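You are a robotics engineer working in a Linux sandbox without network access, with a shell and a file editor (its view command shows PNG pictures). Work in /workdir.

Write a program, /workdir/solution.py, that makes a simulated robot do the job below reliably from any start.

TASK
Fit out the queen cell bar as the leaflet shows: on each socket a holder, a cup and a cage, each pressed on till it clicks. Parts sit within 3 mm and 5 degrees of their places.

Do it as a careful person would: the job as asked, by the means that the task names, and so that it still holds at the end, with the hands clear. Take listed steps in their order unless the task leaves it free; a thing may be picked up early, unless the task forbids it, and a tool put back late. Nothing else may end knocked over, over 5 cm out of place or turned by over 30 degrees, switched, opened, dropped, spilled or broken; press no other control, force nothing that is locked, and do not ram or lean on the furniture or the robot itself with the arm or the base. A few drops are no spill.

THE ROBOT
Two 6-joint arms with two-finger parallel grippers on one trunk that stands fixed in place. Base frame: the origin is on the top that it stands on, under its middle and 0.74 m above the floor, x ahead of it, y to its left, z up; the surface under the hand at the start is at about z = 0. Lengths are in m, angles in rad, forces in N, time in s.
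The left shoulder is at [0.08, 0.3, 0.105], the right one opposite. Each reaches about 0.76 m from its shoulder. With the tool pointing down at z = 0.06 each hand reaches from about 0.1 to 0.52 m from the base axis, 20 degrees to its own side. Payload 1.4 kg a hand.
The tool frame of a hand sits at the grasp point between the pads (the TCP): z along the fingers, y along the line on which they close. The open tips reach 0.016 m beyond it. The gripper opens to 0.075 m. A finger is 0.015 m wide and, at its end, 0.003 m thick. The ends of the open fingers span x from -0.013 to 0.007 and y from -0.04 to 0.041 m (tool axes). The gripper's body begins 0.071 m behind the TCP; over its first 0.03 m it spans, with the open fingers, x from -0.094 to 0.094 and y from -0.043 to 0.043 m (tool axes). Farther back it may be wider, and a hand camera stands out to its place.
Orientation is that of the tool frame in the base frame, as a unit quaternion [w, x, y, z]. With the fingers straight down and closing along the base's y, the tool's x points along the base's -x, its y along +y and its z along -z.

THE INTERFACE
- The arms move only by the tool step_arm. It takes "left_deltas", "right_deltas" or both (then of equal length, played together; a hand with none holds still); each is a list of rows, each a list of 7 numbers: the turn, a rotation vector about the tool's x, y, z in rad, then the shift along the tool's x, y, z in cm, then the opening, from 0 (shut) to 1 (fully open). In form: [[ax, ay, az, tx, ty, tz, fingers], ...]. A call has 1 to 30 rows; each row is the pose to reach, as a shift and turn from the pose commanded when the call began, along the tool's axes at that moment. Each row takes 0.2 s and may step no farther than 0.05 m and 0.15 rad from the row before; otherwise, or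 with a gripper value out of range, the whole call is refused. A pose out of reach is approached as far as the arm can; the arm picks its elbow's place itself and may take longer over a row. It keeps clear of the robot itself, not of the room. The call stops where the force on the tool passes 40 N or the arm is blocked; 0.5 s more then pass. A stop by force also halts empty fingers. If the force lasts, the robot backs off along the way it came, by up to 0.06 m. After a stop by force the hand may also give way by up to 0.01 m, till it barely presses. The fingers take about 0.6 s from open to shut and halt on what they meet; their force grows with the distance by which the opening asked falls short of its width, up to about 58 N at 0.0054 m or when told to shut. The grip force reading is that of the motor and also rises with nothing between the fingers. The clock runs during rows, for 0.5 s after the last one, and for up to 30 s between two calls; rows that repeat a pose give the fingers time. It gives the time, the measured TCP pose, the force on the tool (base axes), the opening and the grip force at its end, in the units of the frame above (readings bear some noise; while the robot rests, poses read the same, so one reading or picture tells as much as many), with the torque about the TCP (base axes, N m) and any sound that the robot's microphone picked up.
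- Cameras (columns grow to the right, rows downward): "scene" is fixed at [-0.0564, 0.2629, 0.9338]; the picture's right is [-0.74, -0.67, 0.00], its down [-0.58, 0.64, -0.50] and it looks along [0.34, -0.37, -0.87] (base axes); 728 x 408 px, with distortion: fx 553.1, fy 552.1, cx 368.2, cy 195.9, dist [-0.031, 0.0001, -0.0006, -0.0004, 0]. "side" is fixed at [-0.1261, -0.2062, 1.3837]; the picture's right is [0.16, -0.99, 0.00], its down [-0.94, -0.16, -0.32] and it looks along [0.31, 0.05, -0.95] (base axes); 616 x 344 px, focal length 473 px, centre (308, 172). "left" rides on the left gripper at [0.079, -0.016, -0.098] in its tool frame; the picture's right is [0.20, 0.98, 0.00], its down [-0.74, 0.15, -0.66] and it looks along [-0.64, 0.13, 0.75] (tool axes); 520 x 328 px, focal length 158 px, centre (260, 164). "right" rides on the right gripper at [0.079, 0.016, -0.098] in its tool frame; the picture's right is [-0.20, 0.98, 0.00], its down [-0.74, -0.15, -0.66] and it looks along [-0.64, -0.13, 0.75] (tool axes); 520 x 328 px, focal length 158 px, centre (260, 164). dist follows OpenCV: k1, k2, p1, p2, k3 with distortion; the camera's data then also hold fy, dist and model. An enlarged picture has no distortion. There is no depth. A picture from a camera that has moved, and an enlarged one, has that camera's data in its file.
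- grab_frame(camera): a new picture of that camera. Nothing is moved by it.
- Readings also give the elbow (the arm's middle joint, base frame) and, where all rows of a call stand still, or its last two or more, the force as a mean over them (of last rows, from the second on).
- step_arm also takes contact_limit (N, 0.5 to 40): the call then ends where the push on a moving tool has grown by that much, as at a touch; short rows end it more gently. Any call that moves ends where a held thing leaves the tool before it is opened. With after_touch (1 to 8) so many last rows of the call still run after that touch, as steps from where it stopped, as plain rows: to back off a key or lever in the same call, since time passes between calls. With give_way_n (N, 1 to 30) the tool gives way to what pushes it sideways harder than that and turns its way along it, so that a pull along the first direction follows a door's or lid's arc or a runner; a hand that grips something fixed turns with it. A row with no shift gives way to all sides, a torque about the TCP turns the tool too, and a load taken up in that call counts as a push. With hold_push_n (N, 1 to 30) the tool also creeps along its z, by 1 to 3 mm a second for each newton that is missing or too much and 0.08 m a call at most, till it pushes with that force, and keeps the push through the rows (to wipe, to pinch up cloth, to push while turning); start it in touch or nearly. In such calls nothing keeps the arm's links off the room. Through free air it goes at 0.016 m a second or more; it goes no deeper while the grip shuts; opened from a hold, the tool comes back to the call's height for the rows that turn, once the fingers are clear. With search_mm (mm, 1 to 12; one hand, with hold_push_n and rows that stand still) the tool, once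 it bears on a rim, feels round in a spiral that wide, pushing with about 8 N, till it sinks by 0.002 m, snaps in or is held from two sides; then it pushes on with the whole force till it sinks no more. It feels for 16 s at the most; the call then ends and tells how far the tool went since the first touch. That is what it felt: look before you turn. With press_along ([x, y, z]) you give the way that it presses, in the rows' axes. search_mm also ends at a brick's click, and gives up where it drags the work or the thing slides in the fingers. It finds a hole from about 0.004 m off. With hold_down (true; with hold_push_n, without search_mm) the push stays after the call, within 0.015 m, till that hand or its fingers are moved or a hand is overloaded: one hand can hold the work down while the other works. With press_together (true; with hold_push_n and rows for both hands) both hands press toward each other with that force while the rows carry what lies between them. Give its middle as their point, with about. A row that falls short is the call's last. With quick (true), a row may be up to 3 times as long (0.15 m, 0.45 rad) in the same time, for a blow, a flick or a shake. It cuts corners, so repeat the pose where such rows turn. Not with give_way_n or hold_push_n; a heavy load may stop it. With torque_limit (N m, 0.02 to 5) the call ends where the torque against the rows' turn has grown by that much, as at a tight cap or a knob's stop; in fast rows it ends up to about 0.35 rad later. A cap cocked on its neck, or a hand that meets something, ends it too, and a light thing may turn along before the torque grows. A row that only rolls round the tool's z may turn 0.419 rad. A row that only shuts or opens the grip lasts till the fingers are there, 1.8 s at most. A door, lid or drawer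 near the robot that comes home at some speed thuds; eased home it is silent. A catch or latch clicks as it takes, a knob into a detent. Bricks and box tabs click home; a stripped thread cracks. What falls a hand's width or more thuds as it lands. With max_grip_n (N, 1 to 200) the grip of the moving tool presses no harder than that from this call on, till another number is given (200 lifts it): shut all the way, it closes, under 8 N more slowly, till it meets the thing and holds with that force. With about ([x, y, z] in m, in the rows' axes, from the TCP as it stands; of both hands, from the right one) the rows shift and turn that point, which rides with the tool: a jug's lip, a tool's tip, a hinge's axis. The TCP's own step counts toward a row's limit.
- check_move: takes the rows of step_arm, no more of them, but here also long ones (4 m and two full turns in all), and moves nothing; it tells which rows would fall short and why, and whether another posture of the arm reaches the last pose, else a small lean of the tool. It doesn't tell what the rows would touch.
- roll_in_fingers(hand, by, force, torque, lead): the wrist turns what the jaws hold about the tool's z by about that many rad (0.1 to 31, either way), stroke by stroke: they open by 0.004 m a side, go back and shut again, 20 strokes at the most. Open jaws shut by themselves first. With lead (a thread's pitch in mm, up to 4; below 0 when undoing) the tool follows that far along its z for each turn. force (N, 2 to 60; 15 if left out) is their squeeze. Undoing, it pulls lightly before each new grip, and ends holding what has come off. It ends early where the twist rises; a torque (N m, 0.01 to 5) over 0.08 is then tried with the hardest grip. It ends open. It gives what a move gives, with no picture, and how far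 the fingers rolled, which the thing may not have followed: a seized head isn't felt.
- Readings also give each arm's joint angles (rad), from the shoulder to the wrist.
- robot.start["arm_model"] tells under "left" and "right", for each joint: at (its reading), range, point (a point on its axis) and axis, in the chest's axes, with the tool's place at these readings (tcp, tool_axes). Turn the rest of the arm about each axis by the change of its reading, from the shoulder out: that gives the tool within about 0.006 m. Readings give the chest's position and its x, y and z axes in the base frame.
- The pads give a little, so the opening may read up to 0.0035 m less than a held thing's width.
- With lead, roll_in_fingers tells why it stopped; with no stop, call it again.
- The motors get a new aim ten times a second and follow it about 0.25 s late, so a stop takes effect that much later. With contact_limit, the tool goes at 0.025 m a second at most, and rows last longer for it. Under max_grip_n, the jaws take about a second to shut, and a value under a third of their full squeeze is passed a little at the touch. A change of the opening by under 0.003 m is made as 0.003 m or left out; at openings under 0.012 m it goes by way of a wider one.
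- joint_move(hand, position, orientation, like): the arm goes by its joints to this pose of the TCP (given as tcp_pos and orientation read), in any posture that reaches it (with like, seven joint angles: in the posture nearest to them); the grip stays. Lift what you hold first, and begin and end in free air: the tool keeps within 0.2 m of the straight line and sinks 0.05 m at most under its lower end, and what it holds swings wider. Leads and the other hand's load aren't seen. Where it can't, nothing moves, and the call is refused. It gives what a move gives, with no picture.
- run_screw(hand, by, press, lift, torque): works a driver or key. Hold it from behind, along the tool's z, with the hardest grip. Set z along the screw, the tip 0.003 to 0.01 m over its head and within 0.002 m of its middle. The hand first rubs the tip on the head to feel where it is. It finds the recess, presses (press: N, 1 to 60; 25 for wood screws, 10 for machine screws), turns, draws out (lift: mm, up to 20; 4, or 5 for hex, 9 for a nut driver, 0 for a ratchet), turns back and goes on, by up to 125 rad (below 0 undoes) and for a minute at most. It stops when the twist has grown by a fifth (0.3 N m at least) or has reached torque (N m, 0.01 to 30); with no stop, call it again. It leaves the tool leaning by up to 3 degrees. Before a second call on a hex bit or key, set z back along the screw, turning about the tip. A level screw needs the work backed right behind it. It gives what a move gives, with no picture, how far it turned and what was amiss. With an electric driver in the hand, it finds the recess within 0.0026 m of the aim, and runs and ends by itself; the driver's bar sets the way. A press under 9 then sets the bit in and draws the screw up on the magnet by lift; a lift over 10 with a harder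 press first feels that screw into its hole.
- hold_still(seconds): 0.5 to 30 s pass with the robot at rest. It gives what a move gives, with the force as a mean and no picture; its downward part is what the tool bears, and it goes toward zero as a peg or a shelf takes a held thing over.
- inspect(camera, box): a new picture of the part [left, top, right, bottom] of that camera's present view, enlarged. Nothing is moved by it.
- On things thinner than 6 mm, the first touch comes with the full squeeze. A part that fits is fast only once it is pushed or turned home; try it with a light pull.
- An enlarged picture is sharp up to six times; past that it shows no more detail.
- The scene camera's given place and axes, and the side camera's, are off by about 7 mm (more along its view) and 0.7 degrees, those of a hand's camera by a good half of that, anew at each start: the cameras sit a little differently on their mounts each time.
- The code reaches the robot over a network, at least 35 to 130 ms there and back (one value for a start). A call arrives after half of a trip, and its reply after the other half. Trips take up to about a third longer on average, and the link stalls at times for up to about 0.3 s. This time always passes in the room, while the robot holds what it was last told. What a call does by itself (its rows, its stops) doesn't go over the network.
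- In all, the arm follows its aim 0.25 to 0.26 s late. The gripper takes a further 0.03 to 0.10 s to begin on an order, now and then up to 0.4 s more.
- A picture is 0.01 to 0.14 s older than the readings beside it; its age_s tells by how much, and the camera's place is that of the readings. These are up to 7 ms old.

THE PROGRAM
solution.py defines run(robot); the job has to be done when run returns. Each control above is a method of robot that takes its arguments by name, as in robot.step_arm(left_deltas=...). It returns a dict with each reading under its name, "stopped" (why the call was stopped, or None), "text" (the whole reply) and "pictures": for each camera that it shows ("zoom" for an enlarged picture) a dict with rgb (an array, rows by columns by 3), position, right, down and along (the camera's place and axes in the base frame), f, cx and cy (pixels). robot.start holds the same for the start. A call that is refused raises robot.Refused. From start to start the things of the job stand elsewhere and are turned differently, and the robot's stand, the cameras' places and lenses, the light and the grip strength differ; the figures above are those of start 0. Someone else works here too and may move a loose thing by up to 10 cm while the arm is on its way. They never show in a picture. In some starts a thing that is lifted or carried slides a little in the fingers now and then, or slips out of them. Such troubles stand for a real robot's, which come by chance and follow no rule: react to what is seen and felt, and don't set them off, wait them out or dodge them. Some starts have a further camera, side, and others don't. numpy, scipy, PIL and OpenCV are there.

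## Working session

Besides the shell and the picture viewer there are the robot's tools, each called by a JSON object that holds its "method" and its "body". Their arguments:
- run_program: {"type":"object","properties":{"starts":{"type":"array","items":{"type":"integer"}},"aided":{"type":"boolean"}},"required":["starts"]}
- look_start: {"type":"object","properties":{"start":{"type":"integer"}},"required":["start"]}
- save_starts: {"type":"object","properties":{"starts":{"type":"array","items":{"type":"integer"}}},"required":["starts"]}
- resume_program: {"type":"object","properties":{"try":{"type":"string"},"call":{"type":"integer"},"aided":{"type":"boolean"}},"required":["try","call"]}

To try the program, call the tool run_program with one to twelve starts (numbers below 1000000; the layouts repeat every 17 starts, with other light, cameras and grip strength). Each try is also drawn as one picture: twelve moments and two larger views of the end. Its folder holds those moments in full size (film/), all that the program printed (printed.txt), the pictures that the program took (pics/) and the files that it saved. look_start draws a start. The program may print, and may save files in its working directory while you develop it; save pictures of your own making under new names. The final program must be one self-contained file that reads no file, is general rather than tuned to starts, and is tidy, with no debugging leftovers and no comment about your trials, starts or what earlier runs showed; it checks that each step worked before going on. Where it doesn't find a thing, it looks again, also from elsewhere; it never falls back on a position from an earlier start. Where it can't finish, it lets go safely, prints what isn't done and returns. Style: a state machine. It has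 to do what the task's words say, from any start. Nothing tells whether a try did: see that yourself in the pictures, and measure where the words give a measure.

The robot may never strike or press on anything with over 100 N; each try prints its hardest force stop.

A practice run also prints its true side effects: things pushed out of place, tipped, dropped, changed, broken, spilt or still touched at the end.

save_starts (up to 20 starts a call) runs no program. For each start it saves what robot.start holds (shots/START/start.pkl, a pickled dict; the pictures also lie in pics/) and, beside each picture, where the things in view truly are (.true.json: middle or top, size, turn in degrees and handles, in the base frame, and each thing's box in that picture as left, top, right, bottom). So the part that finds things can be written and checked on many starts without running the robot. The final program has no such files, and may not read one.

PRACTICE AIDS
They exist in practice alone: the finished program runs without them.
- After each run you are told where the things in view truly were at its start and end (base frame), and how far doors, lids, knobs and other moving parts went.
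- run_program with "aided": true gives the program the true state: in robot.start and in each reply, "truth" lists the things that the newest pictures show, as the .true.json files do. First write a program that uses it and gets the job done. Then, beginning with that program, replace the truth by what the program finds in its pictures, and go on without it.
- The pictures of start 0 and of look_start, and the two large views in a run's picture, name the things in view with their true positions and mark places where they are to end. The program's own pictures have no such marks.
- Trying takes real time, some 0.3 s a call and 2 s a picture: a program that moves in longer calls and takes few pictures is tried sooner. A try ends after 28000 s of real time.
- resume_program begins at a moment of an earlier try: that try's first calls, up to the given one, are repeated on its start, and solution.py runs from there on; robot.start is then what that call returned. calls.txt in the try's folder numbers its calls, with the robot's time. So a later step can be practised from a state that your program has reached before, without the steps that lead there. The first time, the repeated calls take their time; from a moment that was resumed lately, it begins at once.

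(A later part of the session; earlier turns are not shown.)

```bash
cd /workdir; cat src/a_geometry.py src/b_vision.py
```

```text
import copy
from collections import Counter
from contextlib import suppress
from functools import cached_property

import cv2
import numpy as np
from scipy import ndimage
from scipy.spatial.transform import Rotation

UP = np.array([0.0, 0.0, 1.0])
TOOL_DOWN = np.diag([-1.0, 1.0, -1.0])
RANDOM = np.random.default_rng(1)


# ---------------------------------------------------------------- geometry

def unit(v):
    v = np.asarray(v, float)
    return v / (np.linalg.norm(v, axis=-1, keepdims=True) + 1e-12)


def skew(v):
    return np.array([[0, -v[2], v[1]], [v[2], 0, -v[0]], [-v[1], v[0], 0]], float)


def rot(v):
    """Rotation matrix of a rotation vector."""
    return cv2.Rodrigues(np.asarray(v, float))[0]


def rotvec(R):
    return Rotation.from_matrix(R).as_rotvec()


def heading(angle):
    return np.stack([np.cos(angle), np.sin(angle), 0.0 * angle], -1)


def wrapped(angle):
    return (angle + np.pi) % (2 * np.pi) - np.pi


def angle_between(a, b):
    return float(np.arccos(np.clip(np.dot(unit(a), unit(b)), -1, 1)))


def turn_onto(a, b):
    """The shortest rotation that takes direction a to direction b."""
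    return rot(unit(np.cross(a, b)) * angle_between(a, b))


def is_standing(axis):
    return np.abs(axis[..., 2]) > 0.8


def frame_of(axis):
    """Axes (columns) with z along axis, and x as nearly upward as it can be."""
    x = UP if abs(axis[2]) < 0.95 else np.array([1.0, 0.0, 0.0])
    x = unit(x - axis * (x @ axis))
    return np.column_stack([x, np.cross(axis, x), axis])


def spun(angle, axis):
    """Rotations by an array of angles about axis 0 (x), 1 (y) or 2 (z)."""
    angle = np.asarray(angle, float)
    R = np.zeros(angle.shape + (3, 3))
    i, j = (axis + 1) % 3, (axis + 2) % 3
    R[..., axis, axis] = 1
    R[..., i, i] = R[..., j, j] = np.cos(angle)
    R[..., j, i] = np.sin(angle)
    R[..., i, j] = -R[..., j, i]
    return R


def applied(R, v):
    return (R @ np.asarray(v)[..., None])[..., 0]


def tool_axes(bearing, tilt):
    """A downward tool whose camera lies toward bearing; a positive tilt lowers the camera."""
    return spun(np.asarray(bearing) - np.pi, 2) @ spun(-np.asarray(tilt), 1) @ TOOL_DOWN


class Chain:
    """One arm's kinematics, and the model of where it truly is at given readings.

    The arm turns about the vertical, pitches at shoulder, elbow and wrist, then leans and rolls
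    the tool. Its links are complex numbers (outward + i * upward) in the plane of the arm.
    Joint angles and poses may come as stacks.
    """

    JOINTS = [0, 1, 3, 4, 5, 6]
    GIVE = np.radians([0.0, 0.06, 0.1, 0.35, 0.45, 0.0])     # rad per N m of gravity load
    PLAY = np.radians([0.09, 0.04, 0.04, 0.08, 0.08, 0.06])  # half the backlash
    # Errors: joint offsets, shift of the base, turn of the camera about the fingertips, give.
    SPREAD = np.r_[0.015, 0.03, 0.04, 0.04, 0.04, 0.04, [0.012] * 3, [0.007] * 3,
                   1e-6, 0.0007, 0.001, 0.003, 0.003, 1e-6]

    def __init__(self, model, chest, picture):
        at, axes = np.array(model["at"])[self.JOINTS], np.array(model["axis"])[self.JOINTS]
        points, tcp = np.array(model["point"])[self.JOINTS] + chest, np.array(model["tcp"]) + chest
        self.low, self.high = np.array(model["range"])[self.JOINTS].T
        self.low[2] = 0.45                   # the elbow stays bent
        self.base = points[0] * [1, 1, 0]
        self.sign = np.sign(axes[0, 2])      # the left arm is the right one's mirror image
        wrist = points[5] + axes[5] * (axes[5] @ (points[4] - points[5]))
        corners = np.vstack([points[1:4], wrist]) - self.base
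        corners = corners @ heading(self.sign * at[0]) + 1j * corners[:, 2]
        self.shoulder, self.links = corners[0], np.diff(corners) * np.exp(1j * np.cumsum(at[1:4]))
        self.offset = np.zeros(3)
        tool = self.frames(at)[1]
        self.offset = tool.T @ (tcp - wrist)
        self.errors = np.zeros(len(self.SPREAD))
        place, camera = camera_of(picture)
        self.given_mount = (tool.T @ (place - tcp), tool.T @ camera)
        self.mount_shift = np.zeros(3)

    def frames(self, q):
        """TCP, tool axes, and the place and axis of each joint."""
        pitches = np.cumsum(q[..., 1:4], -1)
        corners = self.shoulder + np.cumsum(self.links * np.exp(-1j * pitches), -1)
        corners = np.concatenate([0 * corners[..., :1], 0 * corners[..., :1] + self.shoulder,
                                  corners, corners[..., 2:]], -1)
        places = self.base + heading(self.sign * q[..., :1]) * corners.real[..., None] + UP * corners.imag[..., None]
        pitched = spun(self.sign * q[..., 0], 2) @ spun(pitches[..., 2] - np.pi, 1)
        R = pitched @ spun(self.sign * (np.pi / 2 - q[..., 4]), 0) @ spun(-self.sign * q[..., 5], 2) @ TOOL_DOWN
        across = pitched[..., 1]
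        axes = np.stack([0 * across + self.sign * UP, across, across, across,
                         -self.sign * pitched[..., 0], self.sign * R[..., 2]], -2)
        return places[..., 5, :] + R @ self.offset, R, places, axes

    def solve(self, p, R):
        """Joint angles that give a pose; NaN where it is too far."""
        wrist = p - R @ self.offset - self.base
        turn = np.arctan2(wrist[..., 1], wrist[..., 0])
        M = spun(-turn, 2) @ R @ TOOL_DOWN
        pitch = np.arctan2(M[..., 0, 2], M[..., 2, 2]) + np.pi
        upper, fore, hand = self.links
        span = (np.hypot(wrist[..., 0], wrist[..., 1]) + 1j * wrist[..., 2]
                - self.shoulder - hand * np.exp(-1j * pitch))
        cosine = (np.abs(span) ** 2 - abs(upper) ** 2 - abs(fore) ** 2) / (2 * abs(upper * fore))
        elbow = np.arccos(np.where(np.abs(cosine) <= 1, cosine, np.nan)) + np.angle(fore / upper)
        shoulder = np.angle((upper + fore * np.exp(-1j * elbow)) * np.conj(span))
        return np.stack([self.sign * turn, shoulder, elbow, wrapped(pitch - shoulder - elbow),
                         np.pi / 2 + self.sign * np.arcsin(np.clip(M[..., 1, 2], -1, 1)),
                         -self.sign * np.arctan2(M[..., 1, 0], M[..., 1, 1])], -1)

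    def slack(self, q):
        """How far the nearest joint is from its stop; -1 for a pose out of reach."""
        return np.nan_to_num(np.minimum(q - self.low, self.high - q).min(-1), nan=-1.0)

    def jacobian(self, q, point):
        """Motion and turn of a point of the room, carried by the tool, for each joint."""
        _, _, places, axes = self.frames(q + self.bias(q))
        return np.vstack([np.cross(axes, point - self.errors[6:9] - places).T, axes.T])

    def gravity_load(self, q):
        _, R, P, axes = self.frames(q)
        masses = [(1, 1.4, (P[..., 1, :] + P[..., 2, :]) / 2), (2, 1.0, (P[..., 2, :] + P[..., 3, :]) / 2),
                  (3, 0.8, P[..., 4, :]), (5, 0.7, P[..., 5, :] + 0.075 * R[..., 2])]
        load = np.zeros(q.shape)
        for last, mass, centre in masses:
            arm = centre[..., None, :] - P
            load -= 9.8 * mass * (np.arange(6) <= last) * (axes[..., 0] * arm[..., 1] - axes[..., 1] * arm[..., 0])
        return load

    def bias(self, q, lag=0.0):
        """True joint angles less the readings; lag is the way each joint last moved."""
        return self.errors[:6] + (self.GIVE + self.errors[12:]) * self.gravity_load(q) - self.PLAY * lag

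    def true_frames(self, q, lag=0.0):
        p, R, places, axes = self.frames(q + self.bias(q, lag))
        return p + self.errors[6:9], R, places + self.errors[6:9], axes

    def pose(self, q, lag=0.0):
        return self.true_frames(q, lag)[:2]

    def readings_for(self, p, R):
        """The readings at which the tool truly has this pose."""
        true = self.solve(p - self.errors[6:9], R)
        return true - self.bias(true - self.errors[:6])

    def mount(self):
        """The camera's place and axes in the tool frame."""
        turn = rot(self.errors[9:12])
        return TIP + turn @ (self.given_mount[0] + self.mount_shift - TIP), turn @ self.given_mount[1]

    def readings_of(self, picture, near):
        """The joint readings behind a picture's camera data, which has more digits."""
        place, axes = camera_of(picture)
        R = axes @ self.given_mount[1].T
        q = self.solve(place - R @ self.given_mount[0], R)
        return q if np.abs(q - near).max() < 0.02 else near


def camera_of(picture):
    axes = np.column_stack([picture["right"], picture["down"], picture["along"]])
    return np.array(picture["position"], float), Rotation.from_matrix(axes).as_matrix()


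# The gripper, in the tool frame. The pads meet in the plane y = 0.
TIP = np.array([0.007, 0.0, 0.016])


def finger_back(z):
    return np.interp(z, [-0.064, -0.053, -0.026, 0.0165], [-0.097, -0.07, -0.046, -0.005])


def finger_thickness(z):
    return np.interp(z, [-0.064, -0.036, -0.0103, 0.015], [0.025, 0.018, 0.00765, 0.00326])


def in_fingers(points, gap, margin):
    """Which points (tool frame) lie in the fingers or in the body behind them."""
    x, y, z = points[..., 0], np.abs(points[..., 1]), points[..., 2]
    finger = ((z < 0.0165 + margin) & (x > finger_back(z) - 1.4 * margin) & (y > gap / 2 - margin)
              & (y < gap / 2 + finger_thickness(z) + margin))
    return (x < 0.007 + margin) & (z > -0.2) & (finger | ((z < -0.06) & (y < 0.05)))


# ---------------------------------------------------------------- pictures

class View:
    """A white-balanced picture of a hand camera, with the state of the arm that took it."""

    def __init__(self, picture, white, chain, q, lag, gap):
        self.pixels, self.white = picture["rgb"], white
        self.f, self.centre = float(picture["f"]), np.array([picture["cx"], picture["cy"]]) - 0.5
        self.size = np.array(self.pixels.shape[1::-1])
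        self.chain, self.q, self.lag, self.gap = chain, q, lag, gap
        self.layers = {}
        self.update()

    def update(self):
        self.tcp, self.tool = self.chain.pose(self.q, self.lag)
        place, axes = self.chain.mount()
        self.place, self.axes = self.tcp + self.tool @ place, self.tool @ axes

    def around(self, point, margin=0.055):
        """The part of this view that lies within margin (m) of a point."""
        uv, depth = self.project(point)
        pad = 1.3 * margin * self.f / depth
        low = np.clip(uv - pad, 0, self.size - 8).astype(int)
        high = np.clip(uv + pad, low + 8, self.size).astype(int)
        part = copy.copy(self)
        part.pixels, part.layers = self.pixels[low[1]:high[1], low[0]:high[0]], {}
        part.centre, part.size = self.centre - low, high - low
        return part

    def project(self, points):
        local = (points - self.place) @ self.axes
        depth = np.maximum(local[..., 2], 1e-4)
        return local[..., :2] / depth[..., None] * self.f + self.centre, depth

    def rays(self, uv):
        xy = (np.asarray(uv, float) - self.centre) / self.f
        return np.concatenate([xy, np.ones_like(xy[..., :1])], -1) @ self.axes.T

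    def on_plane(self, uv, z):
        ray = self.rays(uv)
        return self.place + ray * ((z - self.place[2]) / np.minimum(ray[..., 2:], -1e-6))

    def inside(self, uv, margin=2):
        return np.all((uv > margin) & (uv < self.size - 1 - margin), axis=-1)

    def hidden_by_hand(self, points, margin=0.0007):
        """Which points the gripper covers, or has just beside them in the picture."""
        eye, local = self.tool.T @ (self.place - self.tcp), (points - self.tcp) @ self.tool
        rays = unit(local - eye)
        reach = (np.arange(0.007 + margin - 1e-5, -0.05, -0.0015) - eye[0]) / np.minimum(rays[:, :1], -1e-3)
        return in_fingers(eye + rays[:, None] * reach[..., None], self.gap, margin).any(1)

    def layer(self, name):
        if name not in self.layers:
            if name == "rgb":
                image = cv2.GaussianBlur(self.pixels.astype(np.float32), (0, 0), 0.8) / self.white
            else:
                image = LAYERS[name](self.layer("rgb"))
            self.layers[name] = image.astype(np.float32)
        return self.layers[name]

    def sample(self, image, uv, outside=0):
        uv = uv.astype(np.float32)
        flat = uv.reshape(len(uv), -1, 2)
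        values = cv2.remap(image, flat[..., 0], flat[..., 1], cv2.INTER_LINEAR, borderValue=outside)
        return values.reshape(uv.shape[:-1] + image.shape[2:])


def chroma(rgb):
    """Log red/green and log blue/green: what colour is left once the light is taken out."""
    logs = np.log(rgb + 1.0)
    return logs[..., 0] - logs[..., 1], logs[..., 2] - logs[..., 1]


def ramp(value, zero, one):
    return np.clip((value - zero) / (one - zero), 0, 1)


def is_table(rgb):
    return ramp(chroma(rgb)[0], -0.05, -0.11)


def is_cup(rgb):
    u, v = chroma(rgb)
    return ramp(u, 0.19, 0.29) * ramp(u + 0.9 * v, 0.07, 0.13)


def is_cage(rgb):
    u, v = chroma(rgb)
    return ramp(v, -0.28, -0.38) * ramp(u, -0.06, -0.02)


def is_cream(rgb):
    u, v = chroma(rgb)
    return (ramp(u, -0.07, -0.02) * ramp(u, 0.17, 0.12) * ramp(v, -0.38, -0.3)
            * np.maximum(ramp(v, -0.03, -0.07) * ramp(rgb[..., 1], 95, 125), ramp(rgb[..., 1], 225, 245)))


def is_wood(rgb):
    u, v = chroma(rgb)
    return ramp(u, 0.08, 0.14) * ramp(v, -0.36, -0.3) * ramp(rgb[..., 1], 200, 170) * (1 - is_cup(rgb))


def not_grey(rgb):
    u, v = chroma(rgb)
    return 80 * ramp(np.hypot(u, v), 0.03, 0.2) + 0.7 * np.clip(rgb[..., 1], 60, 190)


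def strokes(rgb):
    """The way that edges run, whichever side of them is the brighter."""
    logs = cv2.GaussianBlur(np.log(rgb + 20), (0, 0), 1.0)
    doubled = ((cv2.Sobel(logs, -1, 1, 0) + 1j * cv2.Sobel(logs, -1, 0, 1)) ** 2).sum(-1)
    return np.dstack([doubled.real, doubled.imag]) / (np.abs(doubled)[..., None] + 0.01)


LAYERS = {
    "table": is_table, "cup": is_cup, "cage": is_cage, "holder": is_cream, "wood": is_wood,
    "red": lambda rgb: 0.6 * (rgb[..., 0] - rgb[..., 1]) + 120 * chroma(rgb)[0],
    "cream": lambda rgb: 1.2 * rgb[..., 0] - 0.5 * rgb[..., 2],
    "rim": lambda rgb: (1.2 * rgb[..., 0] - 0.5 * rgb[..., 2]) * (0.3 + 0.7 * ramp(chroma(rgb)[0], 0.05, 0.2)),
    "orange": lambda rgb: rgb[..., 0] - rgb[..., 2],
    "bright": lambda rgb: 0.6 * rgb[..., 0] + 0.4 * rgb[..., 1],
    "dark grey": lambda rgb: -not_grey(rgb), "strokes": strokes,
}


# ---------------------------------------------------------------- shapes
# A shape's edges(eye) gives, in its own frame, points on the edges that are seen from eye,
# the direction of the edge at each, and the way across it in which the shape's layer falls.

class Round:
    """A thing that is round about its axis, which points upward when it is fitted (mm).

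    seat is the height of its middle over the table when it is fitted. rings are the edges that show
    within its outline when an end faces up: (end, height, radius, 1 if brighter inside, whole or near half).
    """

    def __init__(self, name, layer, contrast, profile, bore, seat, rings=()):
        self.name, self.layer, self.contrast, self.rings = name, layer, contrast, rings
        self.profile = np.array(profile) / 1000      # (height over the middle, radius)
        self.bore, self.seat = bore / 1000, seat / 1000
        self.length, self.radius = np.ptp(self.profile[:, 0]), self.profile[:, 1].max()

    def lowest(self, axis):
        """How far the part reaches below its middle."""
        rise = axis[..., 2:]
        return (np.sqrt(np.maximum(1 - rise ** 2, 0)) * self.profile[:, 1] - rise * self.profile[:, 0]).max(-1)

    def in_outline(self, local, eye):
        """Which lines of sight through these points (own frame) meet the part."""
        ray = local - eye
        flat = np.maximum((ray[:, :2] ** 2).sum(1), 1e-12)
        rise = np.where(np.abs(ray[:, 2]) < 1e-9, 1e-9, ray[:, 2])
        nearest = -(ray[:, :2] @ eye[:2]) / flat
        hit = np.zeros(len(local), bool)
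        for (h0, r0), (h1, r1) in zip(self.profile, self.profile[1:]):
            ends = (h0 - eye[2]) / rise, (h1 - eye[2]) / rise
            for t in (np.clip(nearest, np.minimum(*ends), np.maximum(*ends)), *ends):
                p = eye + ray * t[:, None]
                hit |= np.hypot(p[:, 0], p[:, 1]) < np.interp(p[:, 2], [h0, h1], [r0, r1])
        return hit

    def edges(self, eye, up):
        ring = heading(np.arange(0, 2 * np.pi, np.pi / 28))
        around = np.cross(UP, ring)
        rows = []
        for height, radius in self.profile:
            rim = ring * radius + UP * height
            across = unit(np.cross(around, rim - eye))
            rows += [np.hstack([rim, around, across]), np.hstack([rim, around, -across])]
        bearing, distance = np.arctan2(eye[1], eye[0]), np.hypot(eye[0], eye[1])
        for (h0, r0), (h1, r1) in zip(self.profile, self.profile[1:]):
            if r0 == r1 and distance > r0:
                heights = np.linspace(h0 + 0.0008, h1 - 0.0008, int(np.sqrt((h1 - h0) * 12000)))
                for sign in (1, -1):
                    out = heading(bearing + sign * np.arccos(r0 / distance))
                    rows.append([np.r_[out * r0 + UP * h, UP, out] for h in heights])
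        rows = np.vstack(rows)
        rows = rows[~self.in_outline(rows[:, :3] + rows[:, 6:] * 0.00008, eye)
                    & self.in_outline(rows[:, :3] - rows[:, 6:] * 0.0003, eye)]
        rings = [row for row in self.rings if row[0] * up[2] > 0.8 and row[0] * eye[2] > 0.3 * distance]
        if len(rings) > 1 and self is CUP:     # an upright cup's rim shows better than its glossy side
            rows = rows[:0]
        for _, height, radius, sign, whole in rings:
            rim = np.hstack([(ring * radius + UP * height) / 1000, around, ring * sign])
            rows = np.vstack([rows, rim[whole | (ring @ eye > 0.3 * distance)]])
        return rows


class Kind(Round):
    """A kind of part, and how it is handled (mm, degrees, N).

    attitudes: the tilts at which it can rest on the table, each with a factor for its likelihood.
    tips: height of the fingertips over the table when it stands, and when it lies.
    offsets: how far from its middle a lying one may be taken; drops: how much lower a standing one.
    least_tilt, most_lean: limits of the tool's tilt, and of its own lean, when it is stood up.
    entry: how far over its seat it meets what it goes onto.
    """

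    def __init__(self, *shape, attitudes, tips, offsets, least_tilt, most_lean, entry, squeeze, drops=(0,)):
        super().__init__(*shape)
        self.attitudes = [(np.radians(tilt), favour) for tilt, favour in attitudes.items()]
        self.tips, self.offsets, self.drops, self.entry = (np.divide(mm, 1000) for mm in (tips, offsets, drops, entry))
        self.least_tilt, self.most_lean, self.squeeze = np.radians(least_tilt), np.radians(most_lean), squeeze


STUD = Round("stud", "bright", 25, [(-3.75, 8.15), (2.9, 8.15), (3.75, 7.4)], 0.0, 30.25)
HOLDER = Kind("holder", "cream", 30, [(-8, 11.75), (2.8, 11.75), (2.801, 9.2), (7, 9.2), (8, 8.3)], 6.1, 35.0,
              [(1, 8, 6.5, -1, True), (1, 7.3, 9.0, 1, False), (1, 2.8, 9.2, -1, False), (1, 2.8, 11.75, 1, False),
               (-1, -8, 8.8, -1, True), (-1, -8, 11.75, 1, False)],
              attitudes={0: 1.4, 180: 1.1, 90: 1.0, 122: 1.0},
              tips=(2.2, 3.0), offsets=(2,), least_tilt=-38, most_lean=15, entry=7.0, squeeze=50)
CUP = Kind("cup", "red", 40, [(-7.2, 4.85), (-6.2, 5.9), (7.2, 5.9)], 4.5, 45.0,
           [(1, 7.2, 4.6, -1, True), (1, 7.2, 5.9, 1, True), (-1, -7.2, 4.85, 1, False)],
           attitudes={0: 1.08, 180: 1.06, 90: 1.0},
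           tips=(7.5, 0.7), offsets=(3.5,), least_tilt=-38, most_lean=15, entry=5.2, squeeze=40)
CAGE = Kind("cage", "orange", 50, [(-33, 11.45), (31.5, 11.45), (33, 9.5)], 9.7, 70.8,
            attitudes={0: 1.0, 90: 1.0},
            tips=(48.0, 4.5), offsets=(8, 22, -22), drops=(0, 35), least_tilt=-52, most_lean=5, entry=5.2, squeeze=50)
KINDS = (HOLDER, CUP, CAGE)


class Bar:
    """The pale wood that shows between the dark socket plates.

    Its frame has x along the bar and its origin on the wood under the given socket.
    """

    name, layer, contrast = "bar", "bright", 55
    PITCH, HALF_LENGTH, HALF_WIDTH, PLATE = 0.056, 0.168, 0.0118, 0.015
    TOP, PLATE_HEIGHT = 0.024, 0.0024
    CRADLE = np.array([0.2, 0.03])       # half its length and width
    SOCKETS = (np.arange(5) - 2) * PITCH

    def __init__(self, socket=2):
        self.origin = self.SOCKETS[socket]

    def edges(self, eye, up):
        rows, width = [], np.linspace(-0.01, 0.01, 12)
        for sign in (-1, 1):
            for x in self.SOCKETS + sign * self.PLATE - self.origin:
                z = self.PLATE_HEIGHT if (x - eye[0]) * sign > 0 else 0.0
                rows += [(x, y, z, 0, 1, 0, -sign, 0, 0) for y in width]
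            for gap in (np.arange(6) - 2.5) * self.PITCH - self.origin:
                rows += [(gap + x, sign * self.HALF_WIDTH, 0, 1, 0, 0, 0, sign, 0) for x in width]
            rows += [(sign * self.HALF_LENGTH - self.origin, y, 0, 0, 1, 0, sign, 0, 0) for y in width]
        return np.array(rows, float)


class Fingers:
    """The outer outline of the fingers at one opening (tool frame)."""

    name, layer, contrast = "fingers", "dark grey", 40

    def __init__(self, gap):
        self.gap = gap

    def edges(self, eye, up):
        rows = []
        for sign in (-1, 1):
            for z in np.arange(0.014, -0.028, -0.0015):
                flare = 0.17 if z > -0.0103 else 0.4
                rows.append((0.0065, sign * (self.gap / 2 + finger_thickness(z)), z, 0, sign * flare, -1, 0, sign, 0))
            rows += [(0.0065, sign * (self.gap / 2 + y), 0.0162, 0, 1, 0, 0, 0, 1)
                     for y in np.linspace(0.0008, 0.002, 8)]
        return np.array(rows, float)


# ---------------------------------------------------------------- fitting a shape to its edges

def visible_edges(view, shape, centre, axes, blockers=()):
    """Edge points that show in a view: in the room, in the picture, and their normals there."""
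    rows = shape.edges(axes.T @ (view.place - centre), axes[2])
    points, along, across = centre + rows[:, :3] @ axes.T, rows[:, 3:6] @ axes.T, rows[:, 6:] @ axes.T
    uv, depth = view.project(points)
    keep = view.inside(uv) & (depth > 0.02)
    if keep.any() and not isinstance(shape, Fingers):
        keep[keep] = ~view.hidden_by_hand(points[keep])
    for part in blockers:
        frame, sight = frame_of(part.axis), points - view.place
        near = np.linalg.norm(np.cross(unit(sight), part.centre - view.place), axis=1) < part.kind.length + 0.005
        for shift in (-0.0008, 0.0008) if (keep & near).any() else ():
            keep &= ~part.kind.in_outline((points + across * shift - part.centre) @ frame,
                                          (view.place - part.centre) @ frame)
    points, along, across, uv = points[keep], along[keep], across[keep], uv[keep]
    normals = unit(view.project(points + along * 1e-4)[0] - uv)[:, ::-1] * [1, -1]
    normals *= np.sign(((view.project(points + across * 1e-4)[0] - uv) * normals).sum(1))[:, None]
    return points, uv, normals


def edge_image(view, shape, axes, scale):
    """The layer that a shape's edges show in; a cage's mesh is filled in."""
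    if shape is not CAGE:
        return view.layer("rim" if shape is CUP and is_standing(axes[:, 2]) else shape.layer)
    size = 2 * int(0.0019 * scale + 0.5) + 1
    key = ("filled", size)
    if key not in view.layers:
        disc = cv2.getStructuringElement(cv2.MORPH_ELLIPSE, (size, size))
        view.layers[key] = cv2.morphologyEx(view.layer(shape.layer), cv2.MORPH_CLOSE, disc)
    return view.layers[key]


def best_match(view, shape, poses, reach, blockers=(), frame=np.eye(3)):
    """Try each pose at every shift within reach (m, along the axes of frame).

    Gives (score, centre, axes) of the one with the most contrast across its edges.
    """
    reach = np.broadcast_to(reach, 3)
    scale = view.f / view.project(poses[0][0])[1]
    step = max(0.0005, 1.2 / scale, reach.max() / 10)
    counts = np.rint(reach / step).astype(int)
    grid = np.mgrid[tuple(slice(-n, n + 1) for n in counts)].reshape(3, -1).T
    shifts = grid * step @ frame.T
    seen = np.ascontiguousarray((shifts @ view.axes).T, np.float32)
    cost = 0.05 * ((grid / np.maximum(counts, 1)) ** 2).sum(1)
    image = cv2.GaussianBlur(edge_image(view, shape, poses[0][1], scale), (0, 0), 0.3 * step * scale) / shape.contrast
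    best = (-1.0, *poses[0])
    for centre, axes in poses:
        points, _, normals = visible_edges(view, shape, centre, axes, blockers)
        if len(points) < 12:
            continue
        few = np.linspace(0, len(points) - 1, min(len(points), 90)).astype(int)
        x, y, z = ((points[few] - view.place) @ view.axes).T.astype(np.float32)[..., None] + seen[:, None]
        zoom = view.f / np.maximum(z, 0.01)
        u, v = x * zoom + float(view.centre[0]), y * zoom + float(view.centre[1])
        du, dv = (normals[few] * max(scale * step, 1.5)).T.astype(np.float32)[..., None]
        inner, outer = (cv2.remap(image, u + k * du, v + k * dv, cv2.INTER_LINEAR, borderValue=np.nan) for k in (-1, 1))
        scores = np.nansum(np.tanh(inner - outer), 0) / (len(few) + 7) - cost
        k = scores.argmax()
        if scores[k] > best[0]:
            best = (float(scores[k]), centre + shifts[k], axes)
    return best


def edge_offsets(view, image, uv, normals, reach):
    """How far along each normal the image falls most steeply, and by how much it falls there."""
    steps = np.arange(-np.ceil(reach) - 4, np.ceil(reach) + 4.1, 0.5)
    lines = uv[:, None] + normals[:, None] * steps[None, :, None]
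    sideways = normals[:, None, ::-1] * [1, -1]
    profiles = sum(view.sample(image, np.clip(lines + sideways * k, 0, view.size - 1)) for k in (-1, 0, 1)) / 3
    fall = -ndimage.gaussian_filter1d(profiles, 1.6, axis=1, order=1, mode="nearest") * 8
    peaks = (fall[:, 1:-1] >= fall[:, :-2]) & (fall[:, 1:-1] > fall[:, 2:]) & (np.abs(steps[1:-1]) <= reach)
    merit = np.where(peaks, np.sqrt(np.maximum(fall[:, 1:-1], 0)) * np.exp(-(steps[1:-1] / reach) ** 2), 0)
    k, i = merit.argmax(1) + 1, np.arange(len(uv))
    a, b, c = fall[i, k - 1], fall[i, k], fall[i, k + 1]
    fraction = np.clip(0.5 * (a - c) / np.minimum(a - 2 * b + c, -1e-6), -1, 1)
    return steps[k] + 0.5 * fraction, np.where(merit.max(1) > 0, b, 0)


def belief(shift, turn, frame=np.eye(3)):
    """Information matrix of a pose from its spreads along and about a frame's axes."""
    info = np.zeros((6, 6))
    info[:3, :3] = frame @ np.diag(np.broadcast_to(shift, 3) ** -2.0) @ frame.T
    info[3:, 3:] = frame @ np.diag(np.broadcast_to(turn, 3) ** -2.0) @ frame.T
    return info


class Fit:
    """A pose refined on the edges in one or more views.

    support is the share of the visible edge points that lie on an edge in the picture.
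    """

    def __init__(self, views, shape, centre, axes, info, blockers=(), expected=None, reach=0.0015):
        expected = centre if expected is None else expected
        self.views, self.shape, self.centre, self.axes = views, shape, centre, axes
        self.support, self.count, self.info = 0.0, 0, info
        for span in (reach, 0.7 * reach, 0.0008, 0.0006, 0.0005):
            terms = [term for term in (self.measure(view, span, blockers) for view in views) if term]
            if not terms:
                self.support = 0.0
                return
            J, miss, weight, tolerance = (np.concatenate(column) for column in zip(*terms))
            moved = np.r_[self.centre - expected, rotvec(self.axes @ axes.T)]
            step = np.zeros(6)
            for loose in (3.0, 1.5, 1.0, 1.0):
                w = weight / (1 + ((miss - J @ step) / (loose * tolerance)) ** 2) ** 2
                self.info = info + (J.T * w) @ J
                step = np.linalg.solve(self.info, (J.T * w) @ miss - info @ moved)
            self.centre, self.axes = self.centre + step[:3], rot(step[3:]) @ self.axes
        self.count = len(miss)
        self.support = float(np.mean((weight > 0) & (np.abs(miss - J @ step) < tolerance)))

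    @property
    def axis(self):
        return self.axes[:, 2]

    def measure(self, view, span, blockers):
        points, uv, normals = visible_edges(view, self.shape, self.centre, self.axes, blockers)
        if len(points) < 10:
            return None
        depth = view.project(points)[1]
        scale = view.f / np.median(depth)
        image = edge_image(view, self.shape, self.axes, scale)
        miss, fall = edge_offsets(view, image, uv, normals, max(2.0, span * scale))
        slant = (normals * (uv - view.centre)).sum(1) / view.f
        by_shift = np.column_stack([normals, -slant]) @ view.axes.T * (view.f / depth)[:, None]
        J = np.hstack([by_shift, np.cross(points - self.centre, by_shift)])
        noise = np.hypot(0.4, 0.00008 * scale)
        weight = (fall > 7) * ramp(fall, 0, 25) * min(1.0, 30 / len(points)) / noise ** 2
        return J, miss, weight, np.full(len(miss), 2.2 * noise)
```

```bash
cd /workdir; cat src/c_calib.py src/d_arm.py
```

```text
# ---------------------------------------------------------------- calibration

def white_of(pictures):
    """Channel gains that make the grey gripper body, low in these whole pictures, neutral."""
    patches = []
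    for pixels in pictures:
        h, w = pixels.shape[:2]
        patches.append(pixels[int(0.8 * h):int(0.95 * h), int(0.42 * w):int(0.58 * w)].reshape(-1, 3))
    patch = np.concatenate(patches).astype(float)
    grey = patch[patch.mean(1) < np.percentile(patch.mean(1), 85)].mean(0)
    return (grey / grey.mean()).astype(np.float32)


def find_mount(chain, views):
    """Correct the camera's place on the hand from the fingers, seen at several openings."""
    for reach in (0.014, 0.002, 0.0):
        for view in views:
            view.update()
        shifts, infos = [], []
        for view in views:
            shape, start = Fingers(view.gap), view.tcp
            if reach:
                start = best_match(view, shape, [(start, view.tool)], reach)[1]
            fit = Fit([view], shape, start, view.tool, belief(0.005, 1e-5))
            shifts.append(view.tool.T @ (fit.centre - view.tcp))
            infos.append(view.tool.T @ fit.info[:3, :3] @ view.tool * (fit.support ** 4 + 1e-6))
        chain.mount_shift -= np.linalg.solve(sum(infos), sum(i @ s for i, s in zip(infos, shifts)))
    for view in views:
        view.update()
    return min(Fit([v], Fingers(v.gap), v.tcp, v.tool, belief(0.0002, 1e-5)).support for v in views)


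class Plan:
    """A map of the table top seen from above."""

    CELL, CORNER, SHAPE = 0.002, np.array([-0.06, -0.8]), (400, 800)

    @classmethod
    def points(cls, z):
        grid = np.moveaxis(np.indices(cls.SHAPE), 0, -1) * cls.CELL + cls.CORNER
        return np.concatenate([grid, np.full(cls.SHAPE + (1,), z)], -1)

    @classmethod
    def cell(cls, points):
        index = np.rint((points[..., :2] - cls.CORNER) / cls.CELL).astype(int)
        return np.clip(index[..., 0], 0, cls.SHAPE[0] - 1), np.clip(index[..., 1], 0, cls.SHAPE[1] - 1)

    @classmethod
    def place(cls, cell, z):
        return np.r_[np.array(cell) * cls.CELL + cls.CORNER, z]

    @classmethod
    def draw(cls, image, centre, half, radius, value):
        """Fill the cells within radius of the line from centre - half to centre + half."""
        ends = [tuple(int(i) for i in np.rint((end[:2] - cls.CORNER) / cls.CELL)[::-1])
                for end in (centre - half, centre + half)]
        cv2.line(image, *ends, value, int(2 * radius / cls.CELL + 0.5))

    @classmethod
    def disc(cls, radius):
        n = int(radius / cls.CELL + 0.5)
        return cv2.getStructuringElement(cv2.MORPH_ELLIPSE, (2 * n + 1, 2 * n + 1))


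def open_pixels(view):
    """1 where the gripper leaves the picture free."""
    if "open" not in view.layers:
        uv = np.moveaxis(np.mgrid[0:view.size[1]:10, 0:view.size[0]:10][::-1], 0, -1)
        covered = view.hidden_by_hand(view.place + view.rays(uv).reshape(-1, 3), 0.003).reshape(uv.shape[:2])
        covered |= (uv[..., 1] - view.centre[1]) / view.f > 0.62
        free = cv2.erode(1 - covered.astype(np.float32), np.ones((2, 2)))
        view.layers["open"] = cv2.resize(free, tuple(view.size))
    return view.layers["open"]


def from_above(view, names, z):
    """Layers of a view laid on the plane at height z, and how well the view shows each cell."""
    points = Plan.points(z)
    uv, depth = view.project(points)
    uv = np.clip(uv, -10, 5000)
    sight = points - view.place
    steepness = -sight[..., 2] / np.linalg.norm(sight, axis=-1)
    quality = view.sample(open_pixels(view), uv) * (depth > 0.02) * ramp(steepness, 0.35, 0.9) ** 2
    return [view.sample(view.layer(name), uv) for name in names], quality.astype(np.float32)


def landmarks_in(view):
    """Parts and the bar's pale patches as single blobs: (name, pixel)."""
    found, free = [], open_pixels(view)
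    ground = cv2.blur(np.maximum(view.layer("table"), view.layer("wood")), (3, 3))
    for name, sizes in (("holder", (0.018, 0.040)), ("cup", (0.009, 0.019)), ("cage", (0.033, 0.052))):
        mask = cv2.morphologyEx((view.layer(name) > 0.4).astype(np.uint8), cv2.MORPH_CLOSE, np.ones((5, 5)))
        mask = cv2.morphologyEx(mask, cv2.MORPH_OPEN, np.ones((3, 3)))
        for contour in cv2.findContours(mask, cv2.RETR_EXTERNAL, cv2.CHAIN_APPROX_NONE)[0]:
            hull = cv2.convexHull(contour)
            moments = cv2.moments(hull)
            if moments["m00"] < 20:
                continue
            uv = np.array([moments["m10"], moments["m01"]]) / moments["m00"]
            ray = view.rays(uv)
            depth = view.project(view.on_plane(uv, 0.01))[1]
            size = 2 * np.sqrt(moments["m00"] / np.pi / np.linalg.norm(ray)) * depth / view.f
            outline = uv + (contour[:, 0] - uv) * 1.5
            if (unit(ray)[2] > -0.5 or not sizes[0] < size < sizes[1] or not view.inside(contour[:, 0], 4).all()
                    or view.sample(free, contour[:, 0]).min() < 0.5 or view.sample(ground, outline).mean() < 0.45):
                continue
            on_table = view.sample(view.layer("table"), outline).mean()
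            if on_table > (0.3 if name == "cage" else 0.5):
                found.append((name, uv))
            elif name == "holder" and on_table < 0.25 and cv2.contourArea(contour) > 0.8 * moments["m00"]:
                found.append(("patch", uv))
    view.layers.clear()
    return found


class Adjustment:
    """Joint estimate of both arms' errors and of the landmarks that their cameras saw."""

    def __init__(self, chains):
        self.chains = chains
        self.marks = []      # dicts: name, place, height and its spread
        self.sightings = []  # (view, mark, offset from the mark, place in the camera's frame, spreads)

    def add_mark(self, name, place, spread):
        self.marks.append({"name": name, "place": np.array(place), "height": place[2], "spread": spread})
        return len(self.marks) - 1

    def add_sighting(self, view, mark, point, across, depth, offset=np.zeros(3)):
        self.sightings.append((view, mark, offset, (point - view.place) @ view.axes, across, depth))

    def solve(self, rounds=4):
        n = len(Chain.SPREAD)
        size = n * len(self.chains) + 3 * len(self.marks)
        first = n * len(self.chains)
        views = {id(s[0]): s[0] for s in self.sightings}
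        for _ in range(rounds):
            H, g = np.zeros((size, size)), np.zeros(size)
            for k, chain in enumerate(self.chains):
                block = slice(k * n, (k + 1) * n)
                H[block, block] += np.diag(Chain.SPREAD ** -2)
                g[block] -= chain.errors * Chain.SPREAD ** -2
            for k, mark in enumerate(self.marks):
                i = first + 3 * k
                H[i:i + 3, i:i + 3] += np.diag([1.0, 1.0, mark["spread"] ** -2])
                g[i + 2] += (mark["height"] - mark["place"][2]) * mark["spread"] ** -2
            loads = {key: view.chain.gravity_load(view.q) for key, view in views.items()}
            self.misses = []
            for view, k, offset, local, across, depth in self.sightings:
                seen = view.place + view.axes @ local
                distance = np.linalg.norm(local)
                whiten = (frame_of(unit(seen - view.place)) / (np.array([across, across, depth]) * distance)).T
                by_joint = view.chain.jacobian(view.q, seen)[:3]
                by_mount = -skew(seen - view.tcp - view.tool @ TIP) @ view.tool
                J = whiten @ np.hstack([by_joint, np.eye(3), by_mount, by_joint * loads[id(view)], -np.eye(3)])
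                miss = whiten @ (self.marks[k]["place"] + offset - seen)
                weight = 1 / (1 + miss @ miss / 6)
                start = self.chains.index(view.chain) * n
                index = np.r_[start:start + n, first + 3 * k:first + 3 * k + 3]
                H[np.ix_(index, index)] += weight * J.T @ J
                g[index] += weight * J.T @ miss
                self.misses.append(miss)
            step = np.linalg.solve(H, g)
            for k, chain in enumerate(self.chains):
                chain.errors += step[k * n:(k + 1) * n]
            for k, mark in enumerate(self.marks):
                mark["place"] += step[first + 3 * k:first + 3 * k + 3]
            for view in views.values():
                view.update()


def rough_calibration(chains, views):
    """Match blobs from view to view, and let each new view improve the arms' errors."""
    heights = {"holder": 0.008, "cup": 0.006, "cage": 0.012, "patch": Bar.TOP}
    blobs = [landmarks_in(view) for view in views]
    for gate, across in ((0.014, 0.012), (0.008, 0.006)):
        adjustment = Adjustment(chains)
        for view, found in zip(views, blobs):
            view.update()
            points = [(name, view.on_plane(uv, heights[name])) for name, uv in found]
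            gaps = [[(mark["place"] - point, k) for k, mark in enumerate(adjustment.marks) if mark["name"] == name]
                    for name, point in points]
            shifts = [np.zeros(3)] + [d for row in gaps for d, _ in row if np.linalg.norm(d) < 3.5 * gate]

            def agreement(shift):
                near = [min(np.linalg.norm(d - shift) for d, _ in row) for row in gaps if row]
                return np.exp(-(np.array(near) / gate) ** 2).sum() - (np.linalg.norm(shift) / (4 * gate)) ** 2

            shift = max(shifts, key=agreement)
            for (name, point), row in zip(points, gaps):
                distance, k = min([(np.linalg.norm(d - shift), k) for d, k in row], default=(1.0, None))
                if distance > 1.3 * gate:
                    k = adjustment.add_mark(name, (point + shift) * [1, 1, 0] + UP * heights[name],
                                            0.004 if name == "cage" else 0.001)
                adjustment.add_sighting(view, k, point, across, 1.0)
            adjustment.solve(3)
    for view in views:
        view.update()


# ---------------------------------------------------------------- one arm

class Interrupted(Exception):
    """A move that didn't get to its end."""


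class Refusal(Interrupted):
    """A move that the robot didn't begin."""


class Arm:
    """Moves one arm in closed loop on its joint readings, and takes its camera's pictures."""

    FRICTION = np.array([0.006, 0.012, 0.016, 0.012, 0.012, 0.012])   # rad that a moving joint trails
    STIFFNESS = np.array([80.0, 80.0, 80.0, 10.0, 10.0, 10.0])        # N m per rad
    FULL_GAP = 0.075

    def __init__(self, robot, side):
        start = robot.start
        self.robot, self.side = robot, side
        self.lens = start["pictures"][side]
        self.chain = Chain(start["arm_model"][side], np.array(start["chest position"]), self.lens)
        self.white = white_of([self.lens["rgb"]])
        self.trail = {1: self.FRICTION.copy(), -1: self.FRICTION.copy()}
        self.lag, self.clicks, self.gap = np.zeros(6), 0, start[side + "_finger_gap"]
        self.q = np.array(start[side + "_joint angles"])[Chain.JOINTS]
        self.aim, self.opening = self.q.copy(), 1.0
        self.home, self.verdicts = self.posture(0, 0.22, 0.16), {}

    def posture(self, inward, radius, height, tilt=0.0, lean=0.0, roll=0.0):
        """Joint angles with the tool over the table, inward degrees from straight ahead."""
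        sign = self.chain.sign
        turn = spun(sign * np.radians(inward), 2)
        R = turn @ spun(-tilt, 1) @ spun(sign * lean, 0) @ spun(sign * roll, 2) @ TOOL_DOWN
        return self.chain.solve(self.chain.base + turn @ [radius, 0, height], R)

    def call(self, control, **arguments):
        try:
            reply = getattr(self.robot, control)(**arguments)
        except self.robot.Refused as refusal:
            trace("REFUSED", control, refusal)  # DEV
            raise Refusal(str(refusal)) from None
        heard = "".join(line for line in reply["text"].splitlines() if line.startswith("heard"))
        self.clicks += "snap" in heard or "click" in heard
        dev_call(self, control, reply, heard)  # DEV
        if self.side + "_joint angles" in reply:
            q = np.array(reply[self.side + "_joint angles"])[Chain.JOINTS]
            self.lag = np.where(np.abs(q - self.q) > 0.003, np.sign(q - self.q), self.lag)
            self.q, self.gap = q, reply[self.side + "_finger_gap"]
            self.force = reply[self.side + "_force"]  # DEV
        if reply.get("stopped"):
            self.aim = self.q
            raise Interrupted(reply["stopped"])
        return reply

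    def pose(self):
        return self.chain.pose(self.q, self.lag)

    def locate(self, point):
        """Where a point of the tool frame is in the room."""
        p, R = self.pose()
        return p + R @ point

    def row(self, posture):
        """The row of step_arm that leads from the present aim to a posture."""
        (p, goal), (R, axes), _, _ = self.chain.frames(np.array([self.aim, posture]))
        return [*rotvec(R.T @ axes).tolist(), *(100 * R.T @ (goal - p)).tolist(), self.opening]

    def above(self, p, R, height):
        """The place at a height over p. Near the arm's base, the way up bends back, away from the camera."""
        outward, back = (p - self.chain.base) * [1, 1, 0], -unit(R[..., 0] * [1, 1, 0])
        bend = ramp(np.linalg.norm(outward, axis=-1), 0.13, 0.1) * ((outward * back).sum(-1) > 0)
        return p + UP * height + back * (bend * np.clip(1.5 * (height - 0.018), 0, 0.04))[..., None]

    def clear_of_body(self, p, R, rise, leeway=0.0):
        """Whether the robot finds that the tool can come down to a pose, even if that is leeway nearer to it."""
        outward = (p - self.chain.base) * [1, 1, 0]
        if np.linalg.norm(outward) > 0.25:
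            return True
        key = (*np.rint(np.r_[p, leeway] * 1000), *np.rint(R.ravel() * 50))
        if key not in self.verdicts:
            places = np.array([self.above(p, R, height) for height in (rise, 0.018, -0.002)])
            down = self.chain.readings_for(places - unit(outward) * leeway, R)
            way = np.linspace(self.aim, np.r_[down[0, 0], self.home[1:4], down[0, 4:]], 4)[1:]
            self.verdicts[key] = self.chain.slack(down).min() > 0 and "short" not in self.call(
                "check_move", **{self.side + "_deltas": [self.row(q) for q in (*way, (way[-1] + down[0]) / 2, *down)]})["text"]
        return self.verdicts[key]

    def command(self, aim, rest=True):
        aim = np.clip(aim, self.chain.low, self.chain.high)
        p, R, _, _ = self.chain.frames(aim)
        row, before, self.aim = self.row(aim), self.aim, aim
        try:
            self.call("joint_move", hand=self.side, position=p.tolist(), like=np.insert(aim, 2, 0).tolist(),
                      orientation=np.roll(Rotation.from_matrix(R).as_quat(), 1).tolist())
        except Refusal:
            # Close to the robot's body, a short step goes as far as it can.
            if np.linalg.norm(row[:3]) > 0.14 or np.linalg.norm(row[3:6]) > 4.5:
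                self.aim = before
                raise
            self.call("step_arm", **{self.side + "_deltas": [row]})
        if rest:
            self.call("hold_still", seconds=0.5)

    def relax(self):
        """Aim where the arm is, so that it neither pushes nor creeps."""
        self.command(self.q)

    def lead(self, way):
        """How far each aim must be ahead of a joint that is to move this way."""
        return (way > 0) * self.trail[1] - (way < 0) * self.trail[-1]

    def shift(self, change):
        way = np.sign(change)
        start = self.q, self.aim  # DEV
        self.command(np.where(way != 0, self.q + change + self.lead(way), self.q + 0.6 * (self.aim - self.q)))
        for sign in (1, -1):
            behind = sign * (self.aim - self.q)
            learn = (way == sign) & (np.abs(behind - self.FRICTION) < 0.012)
            self.trail[sign] += 0.5 * learn * (behind - self.trail[sign])
        dev_shift(self, start, change)  # DEV

    def go(self, *postures):
        """Go through these postures, straight by the joints from each to the next."""
        stops = [self.q]
        for posture in postures:
            span = np.abs(posture - stops[-1]).max()
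            if span > 0.003:
                stops += list(np.linspace(stops[-1], posture, int(span / 0.7) + 2)[1:])
        for stop in stops[1:-1]:
            self.command(stop, rest=False)
        if len(stops) > 1:
            self.shift(np.where(np.abs(stops[-1] - self.q) > 0.003, stops[-1] - self.q, 0.0))

    def place(self, point, target, R, sideways=0.002, upward=0.002, turn=0.025, rounds=3):
        """Bring a point of the tool frame to target, within these tolerances.

        A joint that moves ends a little off, so only those move that are worth it.
        """
        weight = 1 / np.array([sideways, sideways, upward, turn, turn, turn])
        for _ in range(rounds):
            p, now = self.pose()
            miss = weight * np.r_[target - p - now @ point, rotvec(R @ now.T)]
            if max(np.hypot(*miss[:2]), np.abs(miss[2:]).max()) < 1:
                return
            goal = self.chain.readings_for(target - R @ point, R)
            if np.abs(goal - self.q).max() > 0.06 and self.chain.slack(goal) > 0:
                self.go(goal)
                continue
            J = weight[:, None] * self.chain.jacobian(self.q, p + now @ point)
            options = []
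            for moving in np.ndindex((2,) * 6):
                A = J * moving
                change = np.linalg.solve(A.T @ A + 20 * np.eye(6), A.T @ miss) * moving
                change = np.clip(self.q + np.clip(change, -0.1, 0.1), self.chain.low, self.chain.high) - self.q
                options.append((((J @ change - miss) ** 2).sum() + ((0.002 * A) ** 2).sum(), change * moving))
            change = min(options, key=lambda option: option[0])[1]
            if not change.any():
                return
            self.shift(change)

    def rise(self, height):
        """Go up, the first part of the way more exactly."""
        p, R = self.pose()
        for lift in np.arange(height, 0, -0.018)[::-1]:
            self.place(np.zeros(3), self.above(p, R, lift), R, 0.003, 0.003, 0.05, rounds=1)

    def downward(self, point):
        """The change of the joints that lowers a point by a metre, and the lead that it needs."""
        change = np.linalg.solve(self.chain.jacobian(self.q, self.locate(point)), np.r_[-UP, 0, 0, 0])
        return change, self.lead(np.sign(change) * (np.abs(change) > 0.3))

    def touch(self, point, most):
        """Lower a point of the tool till it is held up; False if it gets farther than most."""
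        start, (change, lead) = self.q, self.downward(point)
        heights = [self.locate(point)[2]]
        for depth in np.arange(0.003, most + 0.009, 0.003):
            self.command(start + lead + change * depth)
            heights.append(self.locate(point)[2])
            if len(heights) > 3 and heights[-3] - heights[-1] < 0.002:
                trace("  touch", (np.array(heights) - heights[0]) * 1e3, self.force)  # DEV
                self.command(self.q + lead)
                return True
            if heights[0] - heights[-1] > most:
                break
        trace("  NO touch", (np.array(heights) - heights[0]) * 1e3)  # DEV
        return False

    def push(self, point, line, R, force):
        """Press down on the vertical through line with a point of the tool, the tool's axes kept at R."""
        here = self.locate(point)
        goal = self.chain.readings_for(np.r_[line[:2], here[2]] - R @ point, R)
        goal = goal if np.abs(goal - self.q).max() < 0.2 else self.q
        torque = self.chain.jacobian(self.q, here)[:3].T @ (-UP * force)
        self.command(goal + self.downward(point)[1] * [0, 1, 1, 0, 0, 0] + torque / self.STIFFNESS)

    def feel_for_hole(self, force):
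        """Press straight down, and let the robot feel round till what it holds sinks in."""
        self.relax()
        with suppress(Interrupted):
            self.call("step_arm", **{self.side + "_deltas": [self.row(self.aim)] * 2}, hold_push_n=force,
                      search_mm=3, press_along=(-self.pose()[1][2]).tolist())
        self.aim = self.q

    def fingers(self, gap, squeeze=None):
        options = {"max_grip_n": squeeze} if squeeze else {}
        self.opening = min(gap / self.FULL_GAP, 1.0)
        self.call("step_arm", **{self.side + "_deltas": [self.row(self.aim)] * 3}, **options)

    def picture(self, left, top, width):
        box = [left, top, left + width, top + int(width * 164 / 260 + 0.5)]
        return self.call("inspect", camera=self.side, box=box)["pictures"]["zoom"]

    def view_of(self, picture):
        self.q = self.chain.readings_of(picture, self.q)
        return View(picture, self.white, self.chain, self.q, self.lag, self.gap)

    def wide_view(self):
        """The whole field of view at twice the resolution."""
        tiles = [[self.picture(x, y, 260) for x in (0, 260)] for y in (0, 164)]
        rgb = np.vstack([np.hstack([tile["rgb"] for tile in row]) for row in tiles])
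        return self.view_of({**tiles[0][0], "rgb": rgb})

    def close_view(self, points, margin):
        """An enlarged view of these points with margin (m) around them."""
        p, R = self.pose()
        place, axes = self.chain.mount()
        local = (np.atleast_2d(points) - p - R @ place) @ R @ axes
        depth = np.maximum(local[:, 2:], 0.03)
        uv = local[:, :2] / depth * self.lens["f"] + [self.lens["cx"], self.lens["cy"]]
        pad = margin * self.lens["f"] / depth
        low, high = (uv - pad).min(0), (uv + pad).max(0)
        width = int(np.clip(max((high - low) * [1, 260 / 164]), 87, 520))
        size = np.array([width, int(width * 164 / 260 + 0.5)])
        corner = np.clip(np.rint((low + high - size) / 2), 0, [520, 328] - size).astype(int)
        return self.view_of(self.picture(int(corner[0]), int(corner[1]), width))
```

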